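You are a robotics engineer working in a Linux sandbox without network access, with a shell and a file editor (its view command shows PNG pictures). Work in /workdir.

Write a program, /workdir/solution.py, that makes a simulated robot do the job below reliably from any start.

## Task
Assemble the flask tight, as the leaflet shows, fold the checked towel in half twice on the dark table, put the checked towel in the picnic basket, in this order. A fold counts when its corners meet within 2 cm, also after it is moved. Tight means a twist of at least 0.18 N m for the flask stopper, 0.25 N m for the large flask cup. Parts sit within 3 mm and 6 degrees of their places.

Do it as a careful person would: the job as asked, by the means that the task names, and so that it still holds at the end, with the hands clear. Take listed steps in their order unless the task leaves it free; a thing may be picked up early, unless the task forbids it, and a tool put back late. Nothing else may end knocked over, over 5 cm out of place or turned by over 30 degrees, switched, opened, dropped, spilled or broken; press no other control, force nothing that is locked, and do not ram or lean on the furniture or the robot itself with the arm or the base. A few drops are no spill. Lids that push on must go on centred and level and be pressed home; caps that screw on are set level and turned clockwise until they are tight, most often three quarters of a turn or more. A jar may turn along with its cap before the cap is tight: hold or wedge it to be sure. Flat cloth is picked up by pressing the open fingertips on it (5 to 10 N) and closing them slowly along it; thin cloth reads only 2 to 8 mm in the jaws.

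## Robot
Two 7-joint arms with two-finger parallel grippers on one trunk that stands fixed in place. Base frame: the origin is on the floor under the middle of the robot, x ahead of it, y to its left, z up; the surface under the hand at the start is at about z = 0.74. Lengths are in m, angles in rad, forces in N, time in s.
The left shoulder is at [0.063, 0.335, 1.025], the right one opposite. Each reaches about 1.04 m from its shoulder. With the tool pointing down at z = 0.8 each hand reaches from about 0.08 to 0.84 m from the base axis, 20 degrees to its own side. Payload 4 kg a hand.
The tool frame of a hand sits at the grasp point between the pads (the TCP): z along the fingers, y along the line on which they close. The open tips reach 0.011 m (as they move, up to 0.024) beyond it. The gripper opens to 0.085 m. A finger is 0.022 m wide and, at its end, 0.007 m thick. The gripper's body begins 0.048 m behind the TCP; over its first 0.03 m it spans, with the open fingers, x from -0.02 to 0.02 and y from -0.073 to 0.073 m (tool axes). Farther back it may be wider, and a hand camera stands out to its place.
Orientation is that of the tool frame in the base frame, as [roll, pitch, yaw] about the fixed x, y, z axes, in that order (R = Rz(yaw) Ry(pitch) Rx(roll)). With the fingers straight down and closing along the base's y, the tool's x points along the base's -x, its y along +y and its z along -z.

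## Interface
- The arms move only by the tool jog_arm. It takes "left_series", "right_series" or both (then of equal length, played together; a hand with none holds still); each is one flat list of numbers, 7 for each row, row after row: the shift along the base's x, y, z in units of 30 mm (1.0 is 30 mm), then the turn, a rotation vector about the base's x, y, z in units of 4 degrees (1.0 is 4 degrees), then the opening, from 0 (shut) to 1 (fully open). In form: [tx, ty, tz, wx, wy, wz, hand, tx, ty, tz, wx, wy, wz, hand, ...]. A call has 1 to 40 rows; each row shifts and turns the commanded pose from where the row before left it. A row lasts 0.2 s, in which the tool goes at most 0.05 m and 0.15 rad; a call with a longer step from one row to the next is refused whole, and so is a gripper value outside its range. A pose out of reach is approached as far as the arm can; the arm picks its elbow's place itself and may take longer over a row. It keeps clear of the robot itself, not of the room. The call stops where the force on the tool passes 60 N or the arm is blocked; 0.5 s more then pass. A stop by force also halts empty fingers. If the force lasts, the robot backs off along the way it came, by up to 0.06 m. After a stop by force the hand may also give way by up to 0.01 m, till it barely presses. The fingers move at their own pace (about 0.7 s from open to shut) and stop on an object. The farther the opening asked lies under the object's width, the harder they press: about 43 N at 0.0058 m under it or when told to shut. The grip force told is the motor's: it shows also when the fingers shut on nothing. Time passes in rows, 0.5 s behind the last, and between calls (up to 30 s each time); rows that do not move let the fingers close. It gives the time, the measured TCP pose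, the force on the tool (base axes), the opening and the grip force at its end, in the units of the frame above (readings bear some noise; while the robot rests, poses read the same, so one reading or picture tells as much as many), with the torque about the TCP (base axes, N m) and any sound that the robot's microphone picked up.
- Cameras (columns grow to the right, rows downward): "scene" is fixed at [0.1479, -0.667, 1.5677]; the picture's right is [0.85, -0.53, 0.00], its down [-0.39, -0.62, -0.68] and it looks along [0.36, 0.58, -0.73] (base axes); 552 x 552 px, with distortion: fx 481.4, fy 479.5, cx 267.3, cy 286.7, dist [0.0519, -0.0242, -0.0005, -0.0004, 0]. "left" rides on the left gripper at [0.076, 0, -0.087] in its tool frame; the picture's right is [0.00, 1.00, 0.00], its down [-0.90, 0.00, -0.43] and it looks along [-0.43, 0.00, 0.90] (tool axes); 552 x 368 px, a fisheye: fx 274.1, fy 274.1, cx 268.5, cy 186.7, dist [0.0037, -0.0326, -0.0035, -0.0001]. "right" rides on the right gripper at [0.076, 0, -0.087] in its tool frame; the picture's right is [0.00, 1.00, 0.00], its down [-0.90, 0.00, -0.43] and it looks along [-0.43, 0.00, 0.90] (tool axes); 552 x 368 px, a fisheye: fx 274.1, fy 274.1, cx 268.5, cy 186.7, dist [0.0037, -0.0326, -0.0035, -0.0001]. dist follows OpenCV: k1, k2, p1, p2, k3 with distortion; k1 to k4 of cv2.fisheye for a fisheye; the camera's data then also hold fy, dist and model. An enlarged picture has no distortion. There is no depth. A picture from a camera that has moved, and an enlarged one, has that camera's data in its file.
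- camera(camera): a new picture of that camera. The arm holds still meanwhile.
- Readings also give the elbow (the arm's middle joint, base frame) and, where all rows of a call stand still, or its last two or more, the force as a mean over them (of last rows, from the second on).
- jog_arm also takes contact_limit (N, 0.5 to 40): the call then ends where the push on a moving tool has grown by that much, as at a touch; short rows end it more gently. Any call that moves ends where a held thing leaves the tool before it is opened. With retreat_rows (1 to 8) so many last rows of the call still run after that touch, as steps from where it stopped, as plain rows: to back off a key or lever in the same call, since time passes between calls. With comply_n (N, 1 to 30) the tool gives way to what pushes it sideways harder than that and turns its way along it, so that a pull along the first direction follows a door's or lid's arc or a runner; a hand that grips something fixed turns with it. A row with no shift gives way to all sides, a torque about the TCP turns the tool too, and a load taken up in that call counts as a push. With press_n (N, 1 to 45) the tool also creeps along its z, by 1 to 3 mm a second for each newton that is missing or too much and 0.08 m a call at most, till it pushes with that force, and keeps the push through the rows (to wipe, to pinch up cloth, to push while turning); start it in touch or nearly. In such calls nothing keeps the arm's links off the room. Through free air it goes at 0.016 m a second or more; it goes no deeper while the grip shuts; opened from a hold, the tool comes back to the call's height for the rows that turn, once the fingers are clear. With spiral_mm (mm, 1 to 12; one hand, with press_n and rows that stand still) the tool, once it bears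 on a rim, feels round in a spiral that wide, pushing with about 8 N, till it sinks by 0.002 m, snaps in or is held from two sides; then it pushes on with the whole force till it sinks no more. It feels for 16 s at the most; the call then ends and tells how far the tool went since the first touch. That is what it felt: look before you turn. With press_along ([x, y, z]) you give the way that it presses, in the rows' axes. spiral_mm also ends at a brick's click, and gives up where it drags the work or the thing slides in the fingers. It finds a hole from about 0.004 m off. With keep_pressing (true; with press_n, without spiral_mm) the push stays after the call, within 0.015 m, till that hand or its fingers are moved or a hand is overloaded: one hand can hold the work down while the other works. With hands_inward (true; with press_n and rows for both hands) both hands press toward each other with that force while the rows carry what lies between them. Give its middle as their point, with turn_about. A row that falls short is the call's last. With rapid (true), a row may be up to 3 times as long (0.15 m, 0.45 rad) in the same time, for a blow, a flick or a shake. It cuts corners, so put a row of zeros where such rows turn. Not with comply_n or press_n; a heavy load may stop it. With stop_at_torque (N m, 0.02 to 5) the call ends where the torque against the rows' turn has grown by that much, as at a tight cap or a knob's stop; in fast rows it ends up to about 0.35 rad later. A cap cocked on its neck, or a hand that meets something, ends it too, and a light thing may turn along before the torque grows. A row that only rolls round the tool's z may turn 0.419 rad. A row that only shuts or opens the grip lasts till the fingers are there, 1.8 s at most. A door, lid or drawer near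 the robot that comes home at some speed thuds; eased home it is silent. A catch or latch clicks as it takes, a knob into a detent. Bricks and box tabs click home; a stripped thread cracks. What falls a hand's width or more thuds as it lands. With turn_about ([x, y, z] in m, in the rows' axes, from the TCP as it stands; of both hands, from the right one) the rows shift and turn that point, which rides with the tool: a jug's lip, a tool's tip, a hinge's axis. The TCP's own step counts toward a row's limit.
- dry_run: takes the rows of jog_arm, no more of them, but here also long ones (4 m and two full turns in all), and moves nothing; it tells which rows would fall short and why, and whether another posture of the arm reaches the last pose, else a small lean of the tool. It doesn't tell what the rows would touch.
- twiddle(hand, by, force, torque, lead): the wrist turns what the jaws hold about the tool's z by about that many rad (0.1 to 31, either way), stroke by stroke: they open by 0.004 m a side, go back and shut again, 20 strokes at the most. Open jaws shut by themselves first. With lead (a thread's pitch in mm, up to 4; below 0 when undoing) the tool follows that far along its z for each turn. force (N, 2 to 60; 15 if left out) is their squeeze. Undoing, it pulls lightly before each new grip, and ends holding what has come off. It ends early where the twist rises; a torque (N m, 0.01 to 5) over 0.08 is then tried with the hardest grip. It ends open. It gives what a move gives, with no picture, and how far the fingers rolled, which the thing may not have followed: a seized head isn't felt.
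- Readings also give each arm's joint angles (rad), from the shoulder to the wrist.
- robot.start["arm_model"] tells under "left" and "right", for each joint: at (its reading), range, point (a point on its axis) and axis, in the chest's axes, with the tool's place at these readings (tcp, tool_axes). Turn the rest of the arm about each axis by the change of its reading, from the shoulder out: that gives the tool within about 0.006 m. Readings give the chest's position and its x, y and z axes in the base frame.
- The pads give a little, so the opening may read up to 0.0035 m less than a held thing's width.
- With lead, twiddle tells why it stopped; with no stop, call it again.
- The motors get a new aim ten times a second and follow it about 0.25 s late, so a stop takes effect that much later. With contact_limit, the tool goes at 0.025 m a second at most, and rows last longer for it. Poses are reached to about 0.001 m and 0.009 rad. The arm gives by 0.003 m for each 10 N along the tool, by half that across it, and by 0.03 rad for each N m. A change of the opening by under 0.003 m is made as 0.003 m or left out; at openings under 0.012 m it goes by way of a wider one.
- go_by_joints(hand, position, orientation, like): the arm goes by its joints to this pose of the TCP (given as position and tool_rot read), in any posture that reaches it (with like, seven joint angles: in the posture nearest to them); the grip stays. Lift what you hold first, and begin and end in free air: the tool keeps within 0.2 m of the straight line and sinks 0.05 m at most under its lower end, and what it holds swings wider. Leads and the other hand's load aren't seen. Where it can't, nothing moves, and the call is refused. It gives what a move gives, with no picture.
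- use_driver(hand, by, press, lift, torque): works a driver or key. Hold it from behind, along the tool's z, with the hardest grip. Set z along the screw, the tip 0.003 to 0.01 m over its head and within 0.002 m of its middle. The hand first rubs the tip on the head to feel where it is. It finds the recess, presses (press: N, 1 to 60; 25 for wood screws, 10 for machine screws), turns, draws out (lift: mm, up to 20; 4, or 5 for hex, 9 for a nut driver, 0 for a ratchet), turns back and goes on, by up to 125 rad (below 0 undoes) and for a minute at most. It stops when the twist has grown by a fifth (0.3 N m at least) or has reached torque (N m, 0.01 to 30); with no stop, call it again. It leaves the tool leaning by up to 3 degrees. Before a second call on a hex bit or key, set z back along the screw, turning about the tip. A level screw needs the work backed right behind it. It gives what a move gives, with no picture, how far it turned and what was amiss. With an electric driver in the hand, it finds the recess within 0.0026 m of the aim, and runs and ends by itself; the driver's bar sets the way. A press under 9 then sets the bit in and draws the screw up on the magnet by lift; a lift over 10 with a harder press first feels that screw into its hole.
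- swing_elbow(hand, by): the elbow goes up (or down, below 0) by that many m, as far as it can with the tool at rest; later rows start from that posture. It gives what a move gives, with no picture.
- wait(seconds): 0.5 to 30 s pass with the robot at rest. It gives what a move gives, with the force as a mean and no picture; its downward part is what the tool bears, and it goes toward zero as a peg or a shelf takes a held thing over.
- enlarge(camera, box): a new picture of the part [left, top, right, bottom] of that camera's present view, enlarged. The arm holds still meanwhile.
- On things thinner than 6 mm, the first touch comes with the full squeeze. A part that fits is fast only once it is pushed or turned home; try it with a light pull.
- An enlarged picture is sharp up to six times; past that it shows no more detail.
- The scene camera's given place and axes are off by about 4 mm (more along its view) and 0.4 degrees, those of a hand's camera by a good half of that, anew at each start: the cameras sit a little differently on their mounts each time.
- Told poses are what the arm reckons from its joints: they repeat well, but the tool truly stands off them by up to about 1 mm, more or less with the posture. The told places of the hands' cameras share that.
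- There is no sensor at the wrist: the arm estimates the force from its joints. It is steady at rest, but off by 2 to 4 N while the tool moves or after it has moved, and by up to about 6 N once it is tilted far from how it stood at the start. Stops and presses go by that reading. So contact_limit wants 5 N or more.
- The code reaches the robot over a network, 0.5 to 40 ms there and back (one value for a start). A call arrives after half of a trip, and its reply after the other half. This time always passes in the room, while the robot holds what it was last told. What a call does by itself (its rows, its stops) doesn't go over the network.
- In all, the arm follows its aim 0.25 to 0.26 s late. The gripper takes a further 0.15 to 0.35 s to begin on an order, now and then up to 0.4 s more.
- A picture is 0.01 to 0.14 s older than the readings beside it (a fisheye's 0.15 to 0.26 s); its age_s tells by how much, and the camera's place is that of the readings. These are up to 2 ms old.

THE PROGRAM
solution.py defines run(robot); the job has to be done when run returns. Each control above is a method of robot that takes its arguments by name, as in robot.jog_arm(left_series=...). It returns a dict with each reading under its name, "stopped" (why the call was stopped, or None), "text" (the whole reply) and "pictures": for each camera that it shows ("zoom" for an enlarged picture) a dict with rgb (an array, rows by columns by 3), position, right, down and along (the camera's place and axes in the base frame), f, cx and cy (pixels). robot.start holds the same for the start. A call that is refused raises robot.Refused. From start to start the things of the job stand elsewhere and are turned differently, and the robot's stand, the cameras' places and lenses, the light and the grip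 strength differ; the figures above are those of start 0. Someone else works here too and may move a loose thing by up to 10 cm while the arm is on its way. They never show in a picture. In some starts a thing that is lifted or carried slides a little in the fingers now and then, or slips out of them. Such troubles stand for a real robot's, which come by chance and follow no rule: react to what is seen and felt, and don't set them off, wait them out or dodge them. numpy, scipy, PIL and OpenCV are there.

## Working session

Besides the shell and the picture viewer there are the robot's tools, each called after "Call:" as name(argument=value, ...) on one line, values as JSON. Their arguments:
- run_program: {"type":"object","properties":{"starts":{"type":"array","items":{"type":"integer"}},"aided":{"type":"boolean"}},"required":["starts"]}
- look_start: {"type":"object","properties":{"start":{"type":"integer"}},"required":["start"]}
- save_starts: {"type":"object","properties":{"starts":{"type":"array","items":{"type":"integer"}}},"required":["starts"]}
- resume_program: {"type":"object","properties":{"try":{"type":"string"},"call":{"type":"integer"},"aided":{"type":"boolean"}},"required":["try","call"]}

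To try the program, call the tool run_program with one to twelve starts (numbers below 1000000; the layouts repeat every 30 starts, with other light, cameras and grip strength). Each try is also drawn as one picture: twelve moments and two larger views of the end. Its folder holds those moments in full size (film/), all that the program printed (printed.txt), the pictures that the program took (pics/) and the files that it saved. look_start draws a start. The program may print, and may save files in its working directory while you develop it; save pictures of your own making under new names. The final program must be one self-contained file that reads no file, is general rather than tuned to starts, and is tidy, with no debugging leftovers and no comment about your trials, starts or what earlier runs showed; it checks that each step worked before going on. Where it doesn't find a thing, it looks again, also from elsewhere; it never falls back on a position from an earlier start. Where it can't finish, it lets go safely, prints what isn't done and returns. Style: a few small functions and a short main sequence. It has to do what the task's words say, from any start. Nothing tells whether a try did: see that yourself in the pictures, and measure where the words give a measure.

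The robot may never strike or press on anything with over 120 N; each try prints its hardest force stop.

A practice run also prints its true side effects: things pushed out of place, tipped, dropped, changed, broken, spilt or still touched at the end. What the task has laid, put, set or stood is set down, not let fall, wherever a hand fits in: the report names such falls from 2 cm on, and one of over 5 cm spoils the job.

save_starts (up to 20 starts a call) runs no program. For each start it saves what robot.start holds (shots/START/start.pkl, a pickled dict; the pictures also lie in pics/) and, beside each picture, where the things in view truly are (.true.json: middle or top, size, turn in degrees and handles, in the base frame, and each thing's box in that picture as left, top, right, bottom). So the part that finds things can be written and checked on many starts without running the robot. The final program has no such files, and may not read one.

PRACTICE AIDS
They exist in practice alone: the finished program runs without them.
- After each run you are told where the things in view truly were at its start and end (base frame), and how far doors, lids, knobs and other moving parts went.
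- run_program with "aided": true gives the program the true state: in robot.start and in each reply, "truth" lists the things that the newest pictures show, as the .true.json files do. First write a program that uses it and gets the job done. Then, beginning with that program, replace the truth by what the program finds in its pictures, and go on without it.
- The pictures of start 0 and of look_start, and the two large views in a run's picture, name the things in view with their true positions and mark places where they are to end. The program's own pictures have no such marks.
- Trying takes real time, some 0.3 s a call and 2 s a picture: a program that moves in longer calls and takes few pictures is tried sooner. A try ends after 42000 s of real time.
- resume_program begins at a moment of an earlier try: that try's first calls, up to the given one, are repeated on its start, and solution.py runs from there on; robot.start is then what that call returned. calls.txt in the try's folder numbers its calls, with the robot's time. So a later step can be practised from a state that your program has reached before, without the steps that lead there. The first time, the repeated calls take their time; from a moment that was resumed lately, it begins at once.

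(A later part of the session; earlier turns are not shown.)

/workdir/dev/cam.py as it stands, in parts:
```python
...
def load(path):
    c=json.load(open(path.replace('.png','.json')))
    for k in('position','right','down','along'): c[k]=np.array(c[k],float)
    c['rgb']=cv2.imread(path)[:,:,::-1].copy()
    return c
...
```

```bash
cd /workdir; mkdir -p src; cat > src/a_core.py <<'E'
"""Assemble the tea flask, fold the checked towel twice and lay it in the picnic basket."""
from collections import namedtuple

import cv2
import numpy as np
from scipy import ndimage, optimize
from scipy.spatial.transform import Rotation

TABLE = 0.74                                # height of the table top
JAWS = 0.085                                # widest opening
LENS = np.array([0.076, 0.0, -0.087])       # hand camera in the tool frame
UP = np.array([0.0, 0.0, 1.0])
FLIP = np.diag([1.0, -1.0, -1.0])


class Failure(Exception):
    """A step could not be done."""


# ---------------------------------------------------------------- geometry

def at(xy, height):
    """The point that lies so high above the table."""
    return np.array([xy[0], xy[1], TABLE + height])


def heading(angle):
    return np.array([np.cos(angle), np.sin(angle)])


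def bearing(vector):
    return np.arctan2(vector[1], vector[0])


def wrap(angle):
    return (angle + np.pi) % (2 * np.pi) - np.pi


def length(vector):
    return np.linalg.norm(vector, axis=-1)


def tool_axes(attitude):
    """Tool frame for (yaw, pitch, roll). At zero it points down with its camera on the +x side;
    pitch swings the fingertips toward the camera's side, roll swings them to the left of it."""
    yaw, pitch, roll = attitude
    return Rotation.from_euler("ZYX", [yaw, -pitch, roll]).as_matrix() @ FLIP


def tip_reach(width):
    """How far the fingertips stand beyond the TCP at this opening."""
    return np.sqrt(0.0575 ** 2 - (width / 2 - 0.0052) ** 2) - 0.0333


# ---------------------------------------------------------------- arms

class Arm:
    """One arm with its gripper and camera; both arms share one dict of readings."""

    def __init__(self, robot, side, readings):
        self.robot, self.side, self.readings = robot, side, readings
        self.shoulder = np.array([0.063, 0.335 if side == "left" else -0.335, 1.025])
        self.width = min(self.opening, JAWS)
        self.lens_error = np.zeros(3)
        self.attitude = np.zeros(3)
        self.resync()

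    def read(self, name):
        return np.array(self.readings[f"{self.side}_{name}"])

    @property
    def position(self):
        return self.read("position")

    @property
    def axes(self):
        return Rotation.from_euler("xyz", self.read("tool_rot")).as_matrix()

    @property
    def opening(self):
        return float(self.read("opening"))

    def call(self, control, **arguments):
        reply = getattr(self.robot, control)(**arguments)
        self.readings.update(reply)
        return reply

    def resync(self):
        """Take the measured pose as the commanded one, with the yaw wound as the last joint is."""
        yaw, pitch, roll = Rotation.from_matrix(self.axes @ FLIP).as_euler("ZYX")
        wrist = self.position - 0.31 * self.axes[:, 2]
        wound = bearing(wrist - self.read("elbow")) + WINDING[self.side] * self.read("joint angles")[6]
        self.aim = self.position
        self.attitude = np.array([wound + wrap(yaw - wound), -pitch, roll])

    def reaches(self, position, attitude, margin=0.015):
        """Whether the arm, elbow up, gets to this pose with some play left in its joints."""
        axes = tool_axes(attitude)
        span = position - 0.31 * axes[:, 2] - self.shoulder
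        reach = length(span)
        if not 0.245 + margin < reach < 0.735 - margin:
            return False
        slope = np.arcsin(span[2] / reach) - np.arccos((reach ** 2 + 0.314 ** 2 - 0.421 ** 2) / (0.628 * reach))
        forearm = np.append(np.cos(slope) * heading(bearing(span)), np.sin(slope))
        return forearm @ axes[:, 2] > np.cos(1.95) and abs(attitude[0] - bearing(span)) < 2.5

    def rows(self, poses):
        """Rows of jog_arm that lead through these (position, attitude) poses."""
        rows, here, axes = [], self.aim, tool_axes(self.attitude)
        for position, attitude in poses:
            turned = tool_axes(attitude)
            turn = Rotation.from_matrix(turned @ axes.T).as_rotvec(degrees=True)
            rows += [*(position - here) / 0.03, *turn / 4, self.width / JAWS]
            here, axes = position, turned
        return [float(value) for value in rows]

    def line(self, position=None, attitude=None, step=0.04, count=None, start=None):
        """Evenly spaced poses from the present (or the given) pose to another."""
        here, held = start or (self.aim, self.attitude)
        position = here if position is None else np.asarray(position, float)
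        attitude = held if attitude is None else np.asarray(attitude, float)
        count = count or int(max(length(position - here) / step, np.abs(attitude - held).sum() / 0.14)) + 1
        return [(here + (position - here) * k / count, held + (attitude - held) * k / count)
                for k in range(1, count + 1)]

    def go(self, position=None, attitude=None, step=0.04, pause=0, **options):
        poses = self.line(position, attitude, step)
        return play({self: poses + poses[-1:] * pause}, **options)

    def grip(self, width):
        self.width = float(np.clip(width, 0, JAWS))
        return self.go()

    def settle(self, position, attitude):
        """Go to a pose and trim away what the joints' friction leaves over."""
        self.go(position, attitude, pause=1)
        for _ in range(4):
            miss = position - self.position
            lean = Rotation.from_matrix(tool_axes(attitude) @ self.axes.T).as_rotvec()
            if length(miss[:2]) < 0.0004 and length(lean[:2]) < 0.005:
                break
            row = [*0.7 * miss / 0.03, *0.5 * np.degrees(lean) / 4, self.width / JAWS]
            self.call("jog_arm", **{f"{self.side}_series": [float(value) for value in row]})

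    def picture(self):
        return self.call("camera", camera=self.side)["pictures"][self.side]

    def close_up(self, centre, radius):
        """An enlarged picture of the level disc around this point."""
        first = self.robot.start["pictures"][self.side]
        turn = self.axes @ Rotation.from_euler("xyz", self.robot.start[f"{self.side}_tool_rot"]).as_matrix().T
        camera = dict(first, position=self.position + self.axes @ LENS,
                      **{name: turn @ first[name] for name in ("right", "down", "along")})
        outline = project(camera, centre + radius * SPOKES)
        size = first["rgb"].shape[1::-1]
        box = np.clip([outline.min(0), outline.max(0)], 0, size).ravel()
        return self.call("enlarge", camera=self.side, box=[int(v) for v in box])["pictures"]["zoom"]


WINDING = {"left": -1, "right": 1}


def play(paths, **options):
    """Move one arm or both through their poses; True if all of them were reached."""
    count = max(map(len, paths.values()))
    paths = {arm: poses + poses[-1:] * (count - len(poses)) for arm, poses in paths.items()}
    for first in range(0, count, 40):
        part = {arm: poses[first:first + 40] for arm, poses in paths.items()}
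        series = {f"{arm.side}_series": arm.rows(poses) for arm, poses in part.items()}
        reply = next(iter(paths)).call("jog_arm", **series, **options)
        arrived = not reply["stopped"] and "out of reach" not in reply["text"]
        for arm, poses in part.items():
            arm.aim, arm.attitude = poses[-1]
            if not arrived or "press_n" in options:
                arm.resync()
        if not arrived:
            return False
    return True


# ---------------------------------------------------------------- pictures

SPOKES = np.array([[*heading(angle), 0] for angle in np.linspace(0, 2 * np.pi, 72, endpoint=False)])


def project(camera, points):
    """Pixel (column, row) of base-frame points."""
    offset = np.asarray(points) - camera["position"]
    x, y, z = (offset @ camera[name] for name in ("right", "down", "along"))
    if camera.get("model") == "fisheye":
        off_axis = np.hypot(x, y) + 1e-9
        angle = np.arctan2(off_axis, z)
        scale = angle * np.polyval([*camera["dist"][::-1], 1], angle ** 2) / off_axis
    else:
        scale = 1 / np.maximum(z, 1e-6)
    return np.stack([camera["cx"] + camera["f"] * x * scale,
                     camera["cy"] + camera.get("fy", camera["f"]) * y * scale], -1)


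def sample(camera, points, image=None):
    """What the picture (or an image of the same view) shows at a 2-d array of points."""
    image = camera["rgb"] if image is None else image
    pixels = project(camera, points).astype(np.float32)
    return cv2.remap(image.astype(np.float32), pixels, None, cv2.INTER_LINEAR, borderMode=cv2.BORDER_REPLICATE)


def rim_contrast(camera, centre, radii):
    """For each radius, how strongly the colour changes across that circle, all the way round."""
    polar = np.sqrt(sample(camera, centre + SPOKES[:, None] * radii[:, None]))
    return length(np.gradient(cv2.GaussianBlur(polar, (7, 1), 1.3), axis=1).mean(0))


def fit_rims(camera, guess, rims, span=0.006):
    """Centre of the level concentric rims near the guess, and how clear they are."""
    def contrast(shift, pitch):
        radii = np.arange(min(rims) - 0.0012, max(rims) + 0.0012, pitch)
        profile = rim_contrast(camera, guess + np.append(shift, 0) / 1000, radii)
        return sum(profile[np.abs(radii - rim) < 0.0007].max() for rim in rims)

    steps = np.arange(-span, span + 1e-6, 0.001) * 1000
    rough = max((np.array([x, y]) for x in steps for y in steps), key=lambda shift: contrast(shift, 0.0004))
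    simplex = rough + [[0, 0], [0.5, 0], [0, 0.5]]
    best = optimize.minimize(lambda shift: -contrast(shift, 0.0001), rough, method="Nelder-Mead",
                             options={"initial_simplex": simplex, "xatol": 0.02, "fatol": 1e-3})
    return guess + np.append(best.x, 0) / 1000, -best.fun
E
cat > dev/x1.py <<'E'

import json
Part = namedtuple("Part", "name radius height rims seat hold")
FLASK = Part("tea flask", 0.030, 0.162, (0.0148, 0.0176), 0, 0.02)
PARTS = [Part("cork sleeve", 0.0303, 0.060, (0.0273, 0.0302), 0.030, 0.008),
 Part("grip band", 0.0303, 0.018, (0.0273, 0.0302), 0.090, 0.010),
 Part("shoulder ring", 0.0282, 0.010, (0.0239, 0.028), 0.130, 0.008),
 Part("leaf infuser", 0.0173, 0.050, (0.0109, 0.0171), 0.118, 0.005),
 Part("stopper seal", 0.0174, 0.012, (0.0079, 0.0173), 0.164, 0.007),
 Part("flask stopper", 0.0174, 0.023, (0.017,), 0.172, 0.012),
 Part("small flask cup", 0.022, 0.048, (0.0218,), 0.150, 0.02),
 Part("large flask cup", 0.027, 0.062, (0.0266,), 0.148, 0.02)]
def show(a,tag):
    L=a.readings; h=a.side
    print(tag,'t',L['clock'],'p',np.round(a.position,4),'rpy',L[h+'_tool_rot'],'F',L[h+'_ft_force'],'T',L[h+'_ft_torque'],'open',L[h+'_opening'],L[h+'_finger_force'],L['stopped'])
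    for l in L['text'].split('\n'):
        if not l.startswith(('clock','left_','right_','chest','left joints','right joints')): print('      >',l)
def tru(a,n):
    for t in a.readings['truth']:
        if t['name']==n: return t
def look(arm, xy, height, rims, yaw):
    att=(yaw,0,0); top=at(xy,height)
    arm.go(top+0.187*UP-tool_axes(att)@LENS, att, pause=3)
    c,s=fit_rims(arm.close_up(top,0.04),top,rims)
    return c-arm.axes@arm.lens_error, s
def run(robot):
    R=dict(robot.start); L=Arm(robot,'left',R); Rt=Arm(robot,'right',R)
    print(L.attitude,Rt.attitude)
    T={t['name']:t for t in robot.start['truth']}
    play({L:L.line(None,(0,0,0)),Rt:Rt.line([0.4,-0.35,1.1],(0,0,0))}); print(L.read('joint angles'),Rt.read('joint angles'))
    fl=np.array(T['tea flask']['centre'][:2]); A=[];B=[]
    for yaw in (-1.2,0,1.2):
        c,s=look(L,fl,0.162,FLASK.rims,yaw); print(c,s,L.read('joint angles'))
        A.append(np.hstack([np.eye(2),L.axes[:2,:2]])); B.append(c[:2])
    x=np.linalg.lstsq(np.vstack(A),np.hstack(B),rcond=None)[0]; print(x,np.vstack(A)@x-np.hstack(B))
    L.lens_error=np.array([x[2],x[3],0]); fl=x[:2]
    top,rims=0.162,FLASK.rims
    for P in PARTS[:5]:
        xy=np.array(T[P.name]['centre'][:2]); 
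        d=bearing(xy-fl); yaw=wrap(d) if abs(wrap(d))<1.9 else wrap(d+np.pi) if length(xy-fl)>0.15 else np.sign(wrap(d))*2.3
        att=(yaw,0,0)
        L.width=min(JAWS,2*P.radius+0.02)
        L.go(at(xy-0.076*heading(yaw),0.27),att)
        c,s=look(L,xy,P.height,P.rims,yaw); print('==',P.name,c,s,xy)
        z=P.height-P.hold+tip_reach(2*P.radius)
        L.go(at(c,z+0.04)); L.settle(at(c,z),att); show(L,'at')
        L.grip(2*P.radius-0.004); show(L,'shut')
        L.picture()
        L.go(at(c,0.2+z))
        L.go(at(fl-[0.076,0],top+0.1),(0,0,0))
        f,s=look(L,fl,top,rims,0); fl=f[:2]; print('flask',f,s)
        L.picture()
        L.go(at(fl,top+z+0.02)); L.settle(at(fl,top+z+0.004),(0,0,0)); show(L,'over')
        L.go(at(fl,P.seat+z-0.002),contact_limit=8); show(L,'down'); print('   bottom at',L.position[2]-z-TABLE)
        L.go(pause=4,press_n=12); show(L,'press'); print('   bottom at',L.position[2]-z-TABLE)
        L.picture(); print(tru(L,P.name),tru(L,'tea flask'))
        L.grip(2*P.radius+0.015); L.go(at(fl,0.27)); L.picture(); print(tru(L,P.name))
        if P.name in('leaf infuser','stopper seal'): top,rims=tru(L,P.name)['foot_top_z'][1]-TABLE,P.rims
E
cat src/a_core.py dev/x1.py > solution.py; python3 - <<'E'
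import pickle,numpy as np
for s in (0,1,2,5):
    st=pickle.load(open(f'shots/{s}/start.pkl','rb'))
    for h in('left','right'):
        d=np.array(st[h+'_position'])-st[h+'_elbow']; print(h,round(np.arctan2(d[1],d[0]),2),st[h+'_joint angles'][6],st['arm_model'][h]['axis'][6])
E
```

```text
left 0.54 -2.578 [0.0035, 0.0003, -1.0]
right 0.8 2.363 [0.0015, -0.0025, 1.0]
left -0.69 2.47 [0.0, 0.0003, -1.0]
right -0.51 -2.618 [0.0001, -0.0002, 1.0]
left -0.71 2.449 [0.0008, 0.0005, -1.0]
right 0.71 2.447 [-0.001, -0.0009, 1.0]
left -0.75 2.402 [0.0012, -0.0001, -1.0]
right 0.79 2.372 [-0.001, 0.0006, 1.0]
```

Call:
run_program(starts=[2], aided=true)

```text
start 2: the program ran to its end; ended at 159 s after 139 calls; force stops 2, the hardest at 87 N; side effects: none; picture: runs/010_start2/film.png
truly, at the start (base frame, m): tea flask middle [0.514, 0.281, 0.821], turned 170.0 degrees; cork sleeve middle [0.651, 0.192, 0.77], turned -117.0 degrees; grip band middle [0.392, 0.292, 0.749], turned -10.0 degrees; shoulder ring middle [0.513, 0.378, 0.745], turned 99.0 degrees; leaf infuser middle [0.707, 0.432, 0.765], turned 135.0 degrees; stopper seal middle [0.559, 0.093, 0.746], turned -3.0 degrees; small flask cup middle [0.542, 0.171, 0.764], turned -117.0 degrees; flask stopper middle [0.611, 0.275, 0.751], turned -125.0 degrees; large flask cup middle [0.635, 0.383, 0.771], turned -4.0 degrees; checked towel middle [0.547, -0.132, 0.762], its own corners [[0.534, -0.098, 0.741], [0.655, -0.196, 0.772], [0.568, -0.145, 0.798], [0.458, -0.041, 0.741]], 23% lying open; dark table top [0.58, 0.41, 0.74], turned -90.0 degrees; picnic basket top [0.512, -0.433, 0.745], turned -93.0 degrees; flask leaflet middle [0.757, -0.14, 0.883], turned -89.0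 degrees
truly, at the end (base frame, m): tea flask middle [0.338, 0.148, 0.769], turned 156.0 degrees; cork sleeve middle [0.345, 0.167, 0.77], turned -20.0 degrees; grip band middle [0.515, 0.284, 0.749], turned -147.0 degrees; shoulder ring middle [0.515, 0.279, 0.766], turned 7.0 degrees; leaf infuser middle [0.486, 0.413, 0.756], turned -178.0 degrees; stopper seal middle [0.579, -0.099, 0.746], turned -67.0 degrees; small flask cup middle [0.662, -0.145, 0.764], turned 160.0 degrees; flask stopper middle [0.611, 0.275, 0.751], turned -125.0 degrees; large flask cup middle [0.635, 0.383, 0.771], turned -4.0 degrees; checked towel middle [0.544, -0.151, 0.762], its own corners [[0.534, -0.119, 0.742], [0.645, -0.235, 0.747], [0.565, -0.166, 0.8], [0.461, -0.04, 0.741]], 22% lying open; dark table top [0.58, 0.41, 0.74], turned -90.0 degrees; picnic basket top [0.512, -0.433, 0.745], turned -93.0 degrees; red airlock middle [0.63, 0.543, 0.778], turned -90.0 degrees; picnic basket middle [0.512, -0.433, 0.767], turned -93.0 degrees; airlock bell middle [0.51, 0.6, 0.755], turned -90.0 degrees; blue airlock middle [0.63, 0.605, 0.778], turned -90.0 degrees
 t 123.3 p [0.5164 0.2795 0.9735] rpy [-3.14, 0.0, -0.003] F [0.6, -0.4, -1.2] T [-0.07, 0.24, -0.04] open 0.0348 18.5 None
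      > stops so far: 2, the hardest at 87 N
down t 125.8 p [0.5157 0.2797 0.9236] rpy [-3.141, 0.002, -0.003] F [0.3, 1.4, -0.2] T [-0.09, 0.09, 0.12] open 0.0348 18.5 None
      > stops so far: 2, the hardest at 87 N
   bottom at 0.11568754586392793
press t 127.3 p [0.5158 0.2797 0.898 ] rpy [-3.14, 0.002, -0.003] F [-0.5, 0.9, -1.1] T [-0.02, 0.04, 0.1] open 0.0348 18.0 None
      > stops so far: 2, the hardest at 87 N
   bottom at 0.09008754586392798
{'name': 'leaf infuser', 'centre': [0.515, 0.279, 0.855], 'size': [0.035, 0.035, 0.05], 'yaw': 96.0, 'tilt': 0, 'foot_top_z': [0.83, 0.88]} {'name': 'tea flask', 'centre': [0.544, 0.168, 0.769], 'size': [0.06, 0.06, 0.162], 'yaw': -161.0, 'tilt': 91, 'foot_top_z': [0.727, 0.811]}
{'name': 'leaf infuser', 'centre': [0.486, 0.413, 0.756], 'size': [0.035, 0.035, 0.05], 'yaw': -178.0, 'tilt': 84, 'foot_top_z': [0.73, 0.782]}
== stopper seal [0.56461205 0.09578539 0.75200114] 0.326429158449173 [0.559 0.093]
at t 141.3 p [0.5644 0.096  0.7684] rpy [3.14, 0.002, -1.347] F [1.2, 0.3, -0.2] T [0.12, 0.16, -0.13] open 0.0549 0.1 None
      > stops so far: 2, the hardest at 87 N
shut t 142.4 p [0.565  0.0959 0.7678] rpy [-3.138, 0.0, -1.345] F [1.1, 1.6, -0.1] T [-0.12, -0.01, -0.15] open 0.0471 27.4 None
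      > stops so far: 2, the hardest at 87 N
flask [0.5223872  0.28642239 0.78199844] 0.4130314290523529
over t 150.0 p [0.5223 0.2862 0.814 ] rpy [-3.141, 0.0, 0.002] F [-0.2, 1.8, -0.2] T [-0.14, 0.06, 0.16] open 0.0303 0.1 None
      > stops so far: 2, the hardest at 87 N
down t 155.2 p [0.5225 0.2864 0.93  ] rpy [-3.14, 0.0, 0.002] F [1.5, 1.8, -0.7] T [-0.18, 0.26, -0.18] open 0.0309 0.0 None
      > stops so far: 2, the hardest at 87 N
   bottom at 0.16210916444828394
press t 156.7 p [0.5217 0.2863 0.9083] rpy [-3.141, 0.0, 0.002] F [1.8, 2.1, -0.1] T [-0.16, 0.37, 0.02] open 0.0303 0.1 None
      > stops so far: 2, the hardest at 87 N
   bottom at 0.14040916444828389
{'name': 'stopper seal', 'centre': [0.579, -0.099, 0.746], 'size': [0.035, 0.035, 0.012], 'yaw': -67.0, 'tilt': 0, 'foot_top_z': [0.74, 0.752]} {'name': 'tea flask', 'centre': [0.338, 0.148, 0.769], 'size': [0.06, 0.06, 0.162], 'yaw': 156.0, 'tilt': 91, 'foot_top_z': [0.734, 0.804]}
{'name': 'stopper seal', 'centre': [0.579, -0.099, 0.746], 'size': [0.035, 0.035, 0.012], 'yaw': -67.0, 'tilt': 0, 'foot_top_z': [0.74, 0.752]}
```

```bash
cd /workdir; D=$(ls -d runs/* | tail -1); cut -c1-330 $D/printed.txt
```

```text
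[-3.1410000e+00 -0.0000000e+00 -5.9265359e-04] [ 3.14118531e+00 -2.00000000e-03 -5.92653590e-04]
[ 2.461 -0.091  2.162  1.573  0.073  1.52  -0.304] [ 0.154  0.059  0.234  1.625 -0.016  1.456  0.079]
[0.51509354 0.282429   0.902     ] 4.991945266723633 [ 2.323 -0.503  2.042  1.639  0.466  1.29   0.834]
[0.51423927 0.28286866 0.902     ] 2.3592398166656494 [ 2.553 -0.286  2.295  1.777  0.232  1.182 -0.325]
[0.51329512 0.28196223 0.902     ] 3.6188530921936035 [ 2.808 -0.452  2.313  1.58   0.34   1.264 -1.745]
[ 5.14329226e-01  2.81855150e-01 -2.09965666e-04 -9.78285072e-04] [ 7.08571543e-05 -2.28388255e-05 -1.18055924e-04 -3.48052474e-05
  4.71987700e-05  5.76440729e-05]
== cork sleeve [0.6515408  0.19227441 0.80000351] 2.1365253925323486 [0.651 0.192]
at t 23.7 p [0.6517 0.192  0.8106] rpy [3.138, 0.0, -0.581] F [0.3, 1.8, -0.3] T [-0.19, 0.11, -0.08] open 0.0813 0.0 None
shut t 24.8 p [0.651  0.1922 0.8107] rpy [3.138, 0.0, -0.581] F [0.2, 1.0, -0.4] T [-0.03, 0.01, -0.1] open 0.0609 18.8 None
flask [0.51432147 0.2817734  0.90200261] 2.437699317932129
over t 34.4 p [0.5138 0.281  0.976 ] rpy [3.14, -0.004, 0.004] F [1.4, 0.9, -1.8] T [-0.11, 0.3, 0.01] open 0.0609 18.5 None
down t 40.2 p [0.5139 0.2815 0.854 ] rpy [3.14, -0.004, 0.004] F [1.0, 0.8, 0.9] T [-0.01, 0.21, 0.09] open 0.0609 18.9 stopped in row 4 (left hand): the force on the tool changed by as much as was asked; the commanded pose now lies on the row's line, as far along as the tool got
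      > stopped in row 4 (left hand): the force on the tool changed by as much as was asked; the commanded pose now lies on the row's line, as far along as the tool got
   bottom at 0.04356761169248036
press t 41.7 p [0.5142 0.2816 0.854 ] rpy [-3.142, -0.007, 0.003] F [-1.2, 2.3, 12.3] T [-0.13, 0.24, 0.12] open 0.0609 18.3 None
   bottom at 0.04356761169248036
{'name': 'cork sleeve', 'centre': [0.515, 0.281, 0.813], 'size': [0.061, 0.061, 0.06], 'yaw': -84.0, 'tilt': 0, 'foot_top_z': [0.783, 0.844]} {'name': 'tea flask', 'centre': [0.514, 0.281, 0.821], 'size': [0.06, 0.06, 0.162], 'yaw': 170.0, 'tilt': 0, 'foot_top_z': [0.74, 0.902]}
{'name': 'cork sleeve', 'centre': [0.514, 0.282, 0.8], 'size': [0.061, 0.061, 0.06], 'yaw': -82.0, 'tilt': 0, 'foot_top_z': [0.77, 0.83]}
== grip band [0.39273084 0.29137583 0.75800072] 2.4269423484802246 [0.392 0.292]
at t 54.3 p [0.3926 0.2912 0.7667] rpy [3.142, -0.002, 2.293] F [0.6, 0.8, -0.6] T [-0.02, 0.04, -0.05] open 0.0813 0.1 None
      > stops so far: 2, the hardest at 87 N
shut t 55.4 p [0.3926 0.2912 0.7668] rpy [3.141, -0.002, 2.304] F [1.0, 0.5, -0.6] T [-0.04, 0.11, -0.09] open 0.0609 18.4 None
      > stops so far: 2, the hardest at 87 N
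flask [0.51597296 0.27478658 0.90199949] 0.06230657547712326
over t 67.1 p [0.5163 0.2751 0.9323] rpy [3.138, -0.002, -0.002] F [-0.1, 0.8, -0.2] T [0.02, -0.03, -0.06] open 0.0609 18.3 None
      > stops so far: 2, the hardest at 87 N
down t 70.8 p [0.5159 0.2746 0.8542] rpy [3.138, 0.0, -0.002] F [1.9, 2.0, -0.5] T [-0.28, 0.35, 0.08] open 0.0609 18.2 None
      > stops so far: 2, the hardest at 87 N
   bottom at 0.08776761169248026
press t 72.2 p [0.5162 0.2743 0.8283] rpy [3.138, 0.0, -0.002] F [0.5, 1.2, -0.4] T [-0.01, 0.19, 0.25] open 0.0609 19.2 None
      > stops so far: 2, the hardest at 87 N
   bottom at 0.06186761169248034
{'name': 'grip band', 'centre': [0.516, 0.274, 0.81], 'size': [0.061, 0.061, 0.018], 'yaw': -142.0, 'tilt': 0, 'foot_top_z': [0.801, 0.82]} {'name': 'tea flask', 'centre': [0.544, 0.168, 0.769], 'size': [0.06, 0.06, 0.162], 'yaw': -161.0, 'tilt': 91, 'foot_top_z': [0.727, 0.811]}
{'name': 'grip band', 'centre': [0.515, 0.283, 0.749], 'size': [0.061, 0.061, 0.018], 'yaw': -147.0, 'tilt': 0, 'foot_top_z': [0.74, 0.758]}
== shoulder ring [0.51321493 0.3786487  0.74999781] 2.2674691677093506 [0.513 0.378]
at t 82.7 p [0.5135 0.3786 0.7611] rpy [-3.138, 0.002, 1.601] F [0.7, 0.9, 0.3] T [-0.02, 0.12, 0.01] open 0.0759 0.0 None
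      > stops so far: 2, the hardest at 87 N
shut t 84.0 p [0.5135 0.3786 0.7611] rpy [-3.138, 0.002, 1.601] F [0.5, 0.7, 0.3] T [0.0, 0.11, 0.0] open 0.0564 18.5 None
      > stops so far: 2, the hardest at 87 N
flask [0.51601648 0.27976939 0.90199886] 2.5202879905700684
over t 94.9 p [0.5157 0.28   0.9275] rpy [-3.14, -0.004, 0.007] F [1.3, 1.0, -1.4] T [0.03, 0.11, 0.01] open 0.0564 18.3 None
      > stops so far: 2, the hardest at 87 N
down t 96.9 p [0.516  0.2795 0.8888] rpy [-3.14, -0.002, 0.007] F [1.5, 1.0, 0.5] T [-0.07, 0.15, 0.2] open 0.0564 18.4 None
      > stops so far: 2, the hardest at 87 N
   bottom at 0.12740037950800787
press t 98.4 p [0.5154 0.2792 0.8687] rpy [-3.14, -0.002, 0.007] F [0.8, 2.2, 0.7] T [-0.2, 0.13, 0.14] open 0.0564 18.5 None
      > stops so far: 2, the hardest at 87 N
   bottom at 0.10730037950800786
{'name': 'shoulder ring', 'centre': [0.515, 0.279, 0.853], 'size': [0.057, 0.057, 0.01], 'yaw': 8.0, 'tilt': 0, 'foot_top_z': [0.847, 0.858]} {'name': 'tea flask', 'centre': [0.544, 0.168, 0.769], 'size': [0.06, 0.06, 0.162], 'yaw': -161.0, 'tilt': 91, 'foot_top_z': [0.727, 0.811]}
{'name': 'shoulder ring', 'centre': [0.515, 0.279, 0.763], 'size': [0.057, 0.057, 0.01], 'yaw': 11.0, 'tilt': 0, 'foot_top_z': [0.758, 0.768]}
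== leaf infuser [0.70716094 0.43251348 0.79000302] 1.9234826564788818 [0.707 0.432]
at t 109.8 p [0.7068 0.433  0.808 ] rpy [-3.142, 0.0, 0.674] F [0.8, 1.7, -1.6] T [-0.23, 0.12, -0.05] open 0.0549 0.0 None
      > stops so far: 2, the hardest at 87 N
shut t 111.1 p [0.7066 0.4319 0.8084] rpy [-3.142, 0.0, 0.665] F [0.7, 2.3, -1.5] T [-0.21, 0.11, -0.05] open 0.0348 18.4 None
      > stops so far: 2, the hardest at 87 N
flask [0.51601329 0.27959984 0.90199844] 1.1656101942062378
over t 123.3 p [0.5164 0.2795 0.9735] rpy [-3.14, 0.0, -0.003] F [0.6, -0.4, -1.2] T [-0.07, 0.24, -0.04] open 0.0348 18.5 None
      > stops so far: 2, the hardest at 87 N
down t 125.8 p [0.5157 0.2797 0.9236] rpy [-3.141, 0.002, -0.003] F [0.3, 1.4, -0.2] T [-0.09, 0.09, 0.12] open 0.0348 18.5 None
      > stops so far: 2, the hardest at 87 N
   bottom at 0.11568754586392793
press t 127.3 p [0.5158 0.2797 0.898 ] rpy [-3.14, 0.002, -0.003] F [-0.5, 0.9, -1.1] T [-0.02, 0.04, 0.1] open 0.0348 18.0 None
      > stops so far: 2, the hardest at 87 N
   bottom at 0.09008754586392798
{'name': 'leaf infuser', 'centre': [0.515, 0.279, 0.855], 'size': [0.035, 0.035, 0.05], 'yaw': 96.0, 'tilt': 0, 'foot_top_z': [0.83, 0.88]} {'name': 'tea flask', 'centre': [0.544, 0.168, 0.769], 'size': [0.06, 0.06, 0.162], 'yaw': -161.0, 'tilt': 91, 'foot_top_z': [0.727, 0.811]}
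{'name': 'leaf infuser', 'centre': [0.486, 0.413, 0.756], 'size': [0.035, 0.035, 0.05], 'yaw': -178.0, 'tilt': 84, 'foot_top_z': [0.73, 0.782]}
== stopper seal [0.56461205 0.09578539 0.75200114] 0.326429158449173 [0.559 0.093]
at t 141.3 p [0.5644 0.096  0.7684] rpy [3.14, 0.002, -1.347] F [1.2, 0.3, -0.2] T [0.12, 0.16, -0.13] open 0.0549 0.1 None
      > stops so far: 2, the hardest at 87 N
shut t 142.4 p [0.565  0.0959 0.7678] rpy [-3.138, 0.0, -1.345] F [1.1, 1.6, -0.1] T [-0.12, -0.01, -0.15] open 0.0471 27.4 None
      > stops so far: 2, the hardest at 87 N
flask [0.5223872  0.28642239 0.78199844] 0.4130314290523529
over t 150.0 p [0.5223 0.2862 0.814 ] rpy [-3.141, 0.0, 0.002] F [-0.2, 1.8, -0.2] T [-0.14, 0.06, 0.16] open 0.0303 0.1 None
      > stops so far: 2, the hardest at 87 N
down t 155.2 p [0.5225 0.2864 0.93  ] rpy [-3.14, 0.0, 0.002] F [1.5, 1.8, -0.7] T [-0.18, 0.26, -0.18] open 0.0309 0.0 None
      > stops so far: 2, the hardest at 87 N
   bottom at 0.16210916444828394
press t 156.7 p [0.5217 0.2863 0.9083] rpy [-3.141, 0.0, 0.002] F [1.8, 2.1, -0.1] T [-0.16, 0.37, 0.02] open 0.0303 0.1 None
      > stops so far: 2, the hardest at 87 N
   bottom at 0.14040916444828389
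{'name': 'stopper seal', 'centre': [0.579, -0.099, 0.746], 'size': [0.035, 0.035, 0.012], 'yaw': -67.0, 'tilt': 0, 'foot_top_z': [0.74, 0.752]} {'name': 'tea flask', 'centre': [0.338, 0.148, 0.769], 'size': [0.06, 0.06, 0.162], 'yaw': 156.0, 'tilt': 91, 'foot_top_z': [0.734, 0.804]}
{'name': 'stopper seal', 'centre': [0.579, -0.099, 0.746], 'size': [0.035, 0.035, 0.012], 'yaw': -67.0, 'tilt': 0, 'foot_top_z': [0.74, 0.752]}
```

```bash
cd /workdir; cat > dev/x2.py <<'E'

def run(robot):
    R=dict(robot.start); L=Arm(robot,'left',R); Rt=Arm(robot,'right',R)
    att=(0,0.445,0)
    play({a:a.line([0.5,y,1.1]) for a,y in((L,0.3),(Rt,-0.3))})
    for yl,yr in ((0.6,-0.2),(0.4,-0.4),(0.2,-0.6),(0.0,-0.75)):
        P={a:a.line([0.58,y,1.08],att) for a,y in((L,yl),(Rt,yr))}
        ok=play({a:p+p[-1:]*2 for a,p in P.items()})
        L.picture(); Rt.picture()
        open('log.txt','a').write(f"{ok} {L.read('joint angles')} {Rt.read('joint angles')}\n")
E
cat src/a_core.py dev/x2.py > solution.py
```

```text
(no output)
```

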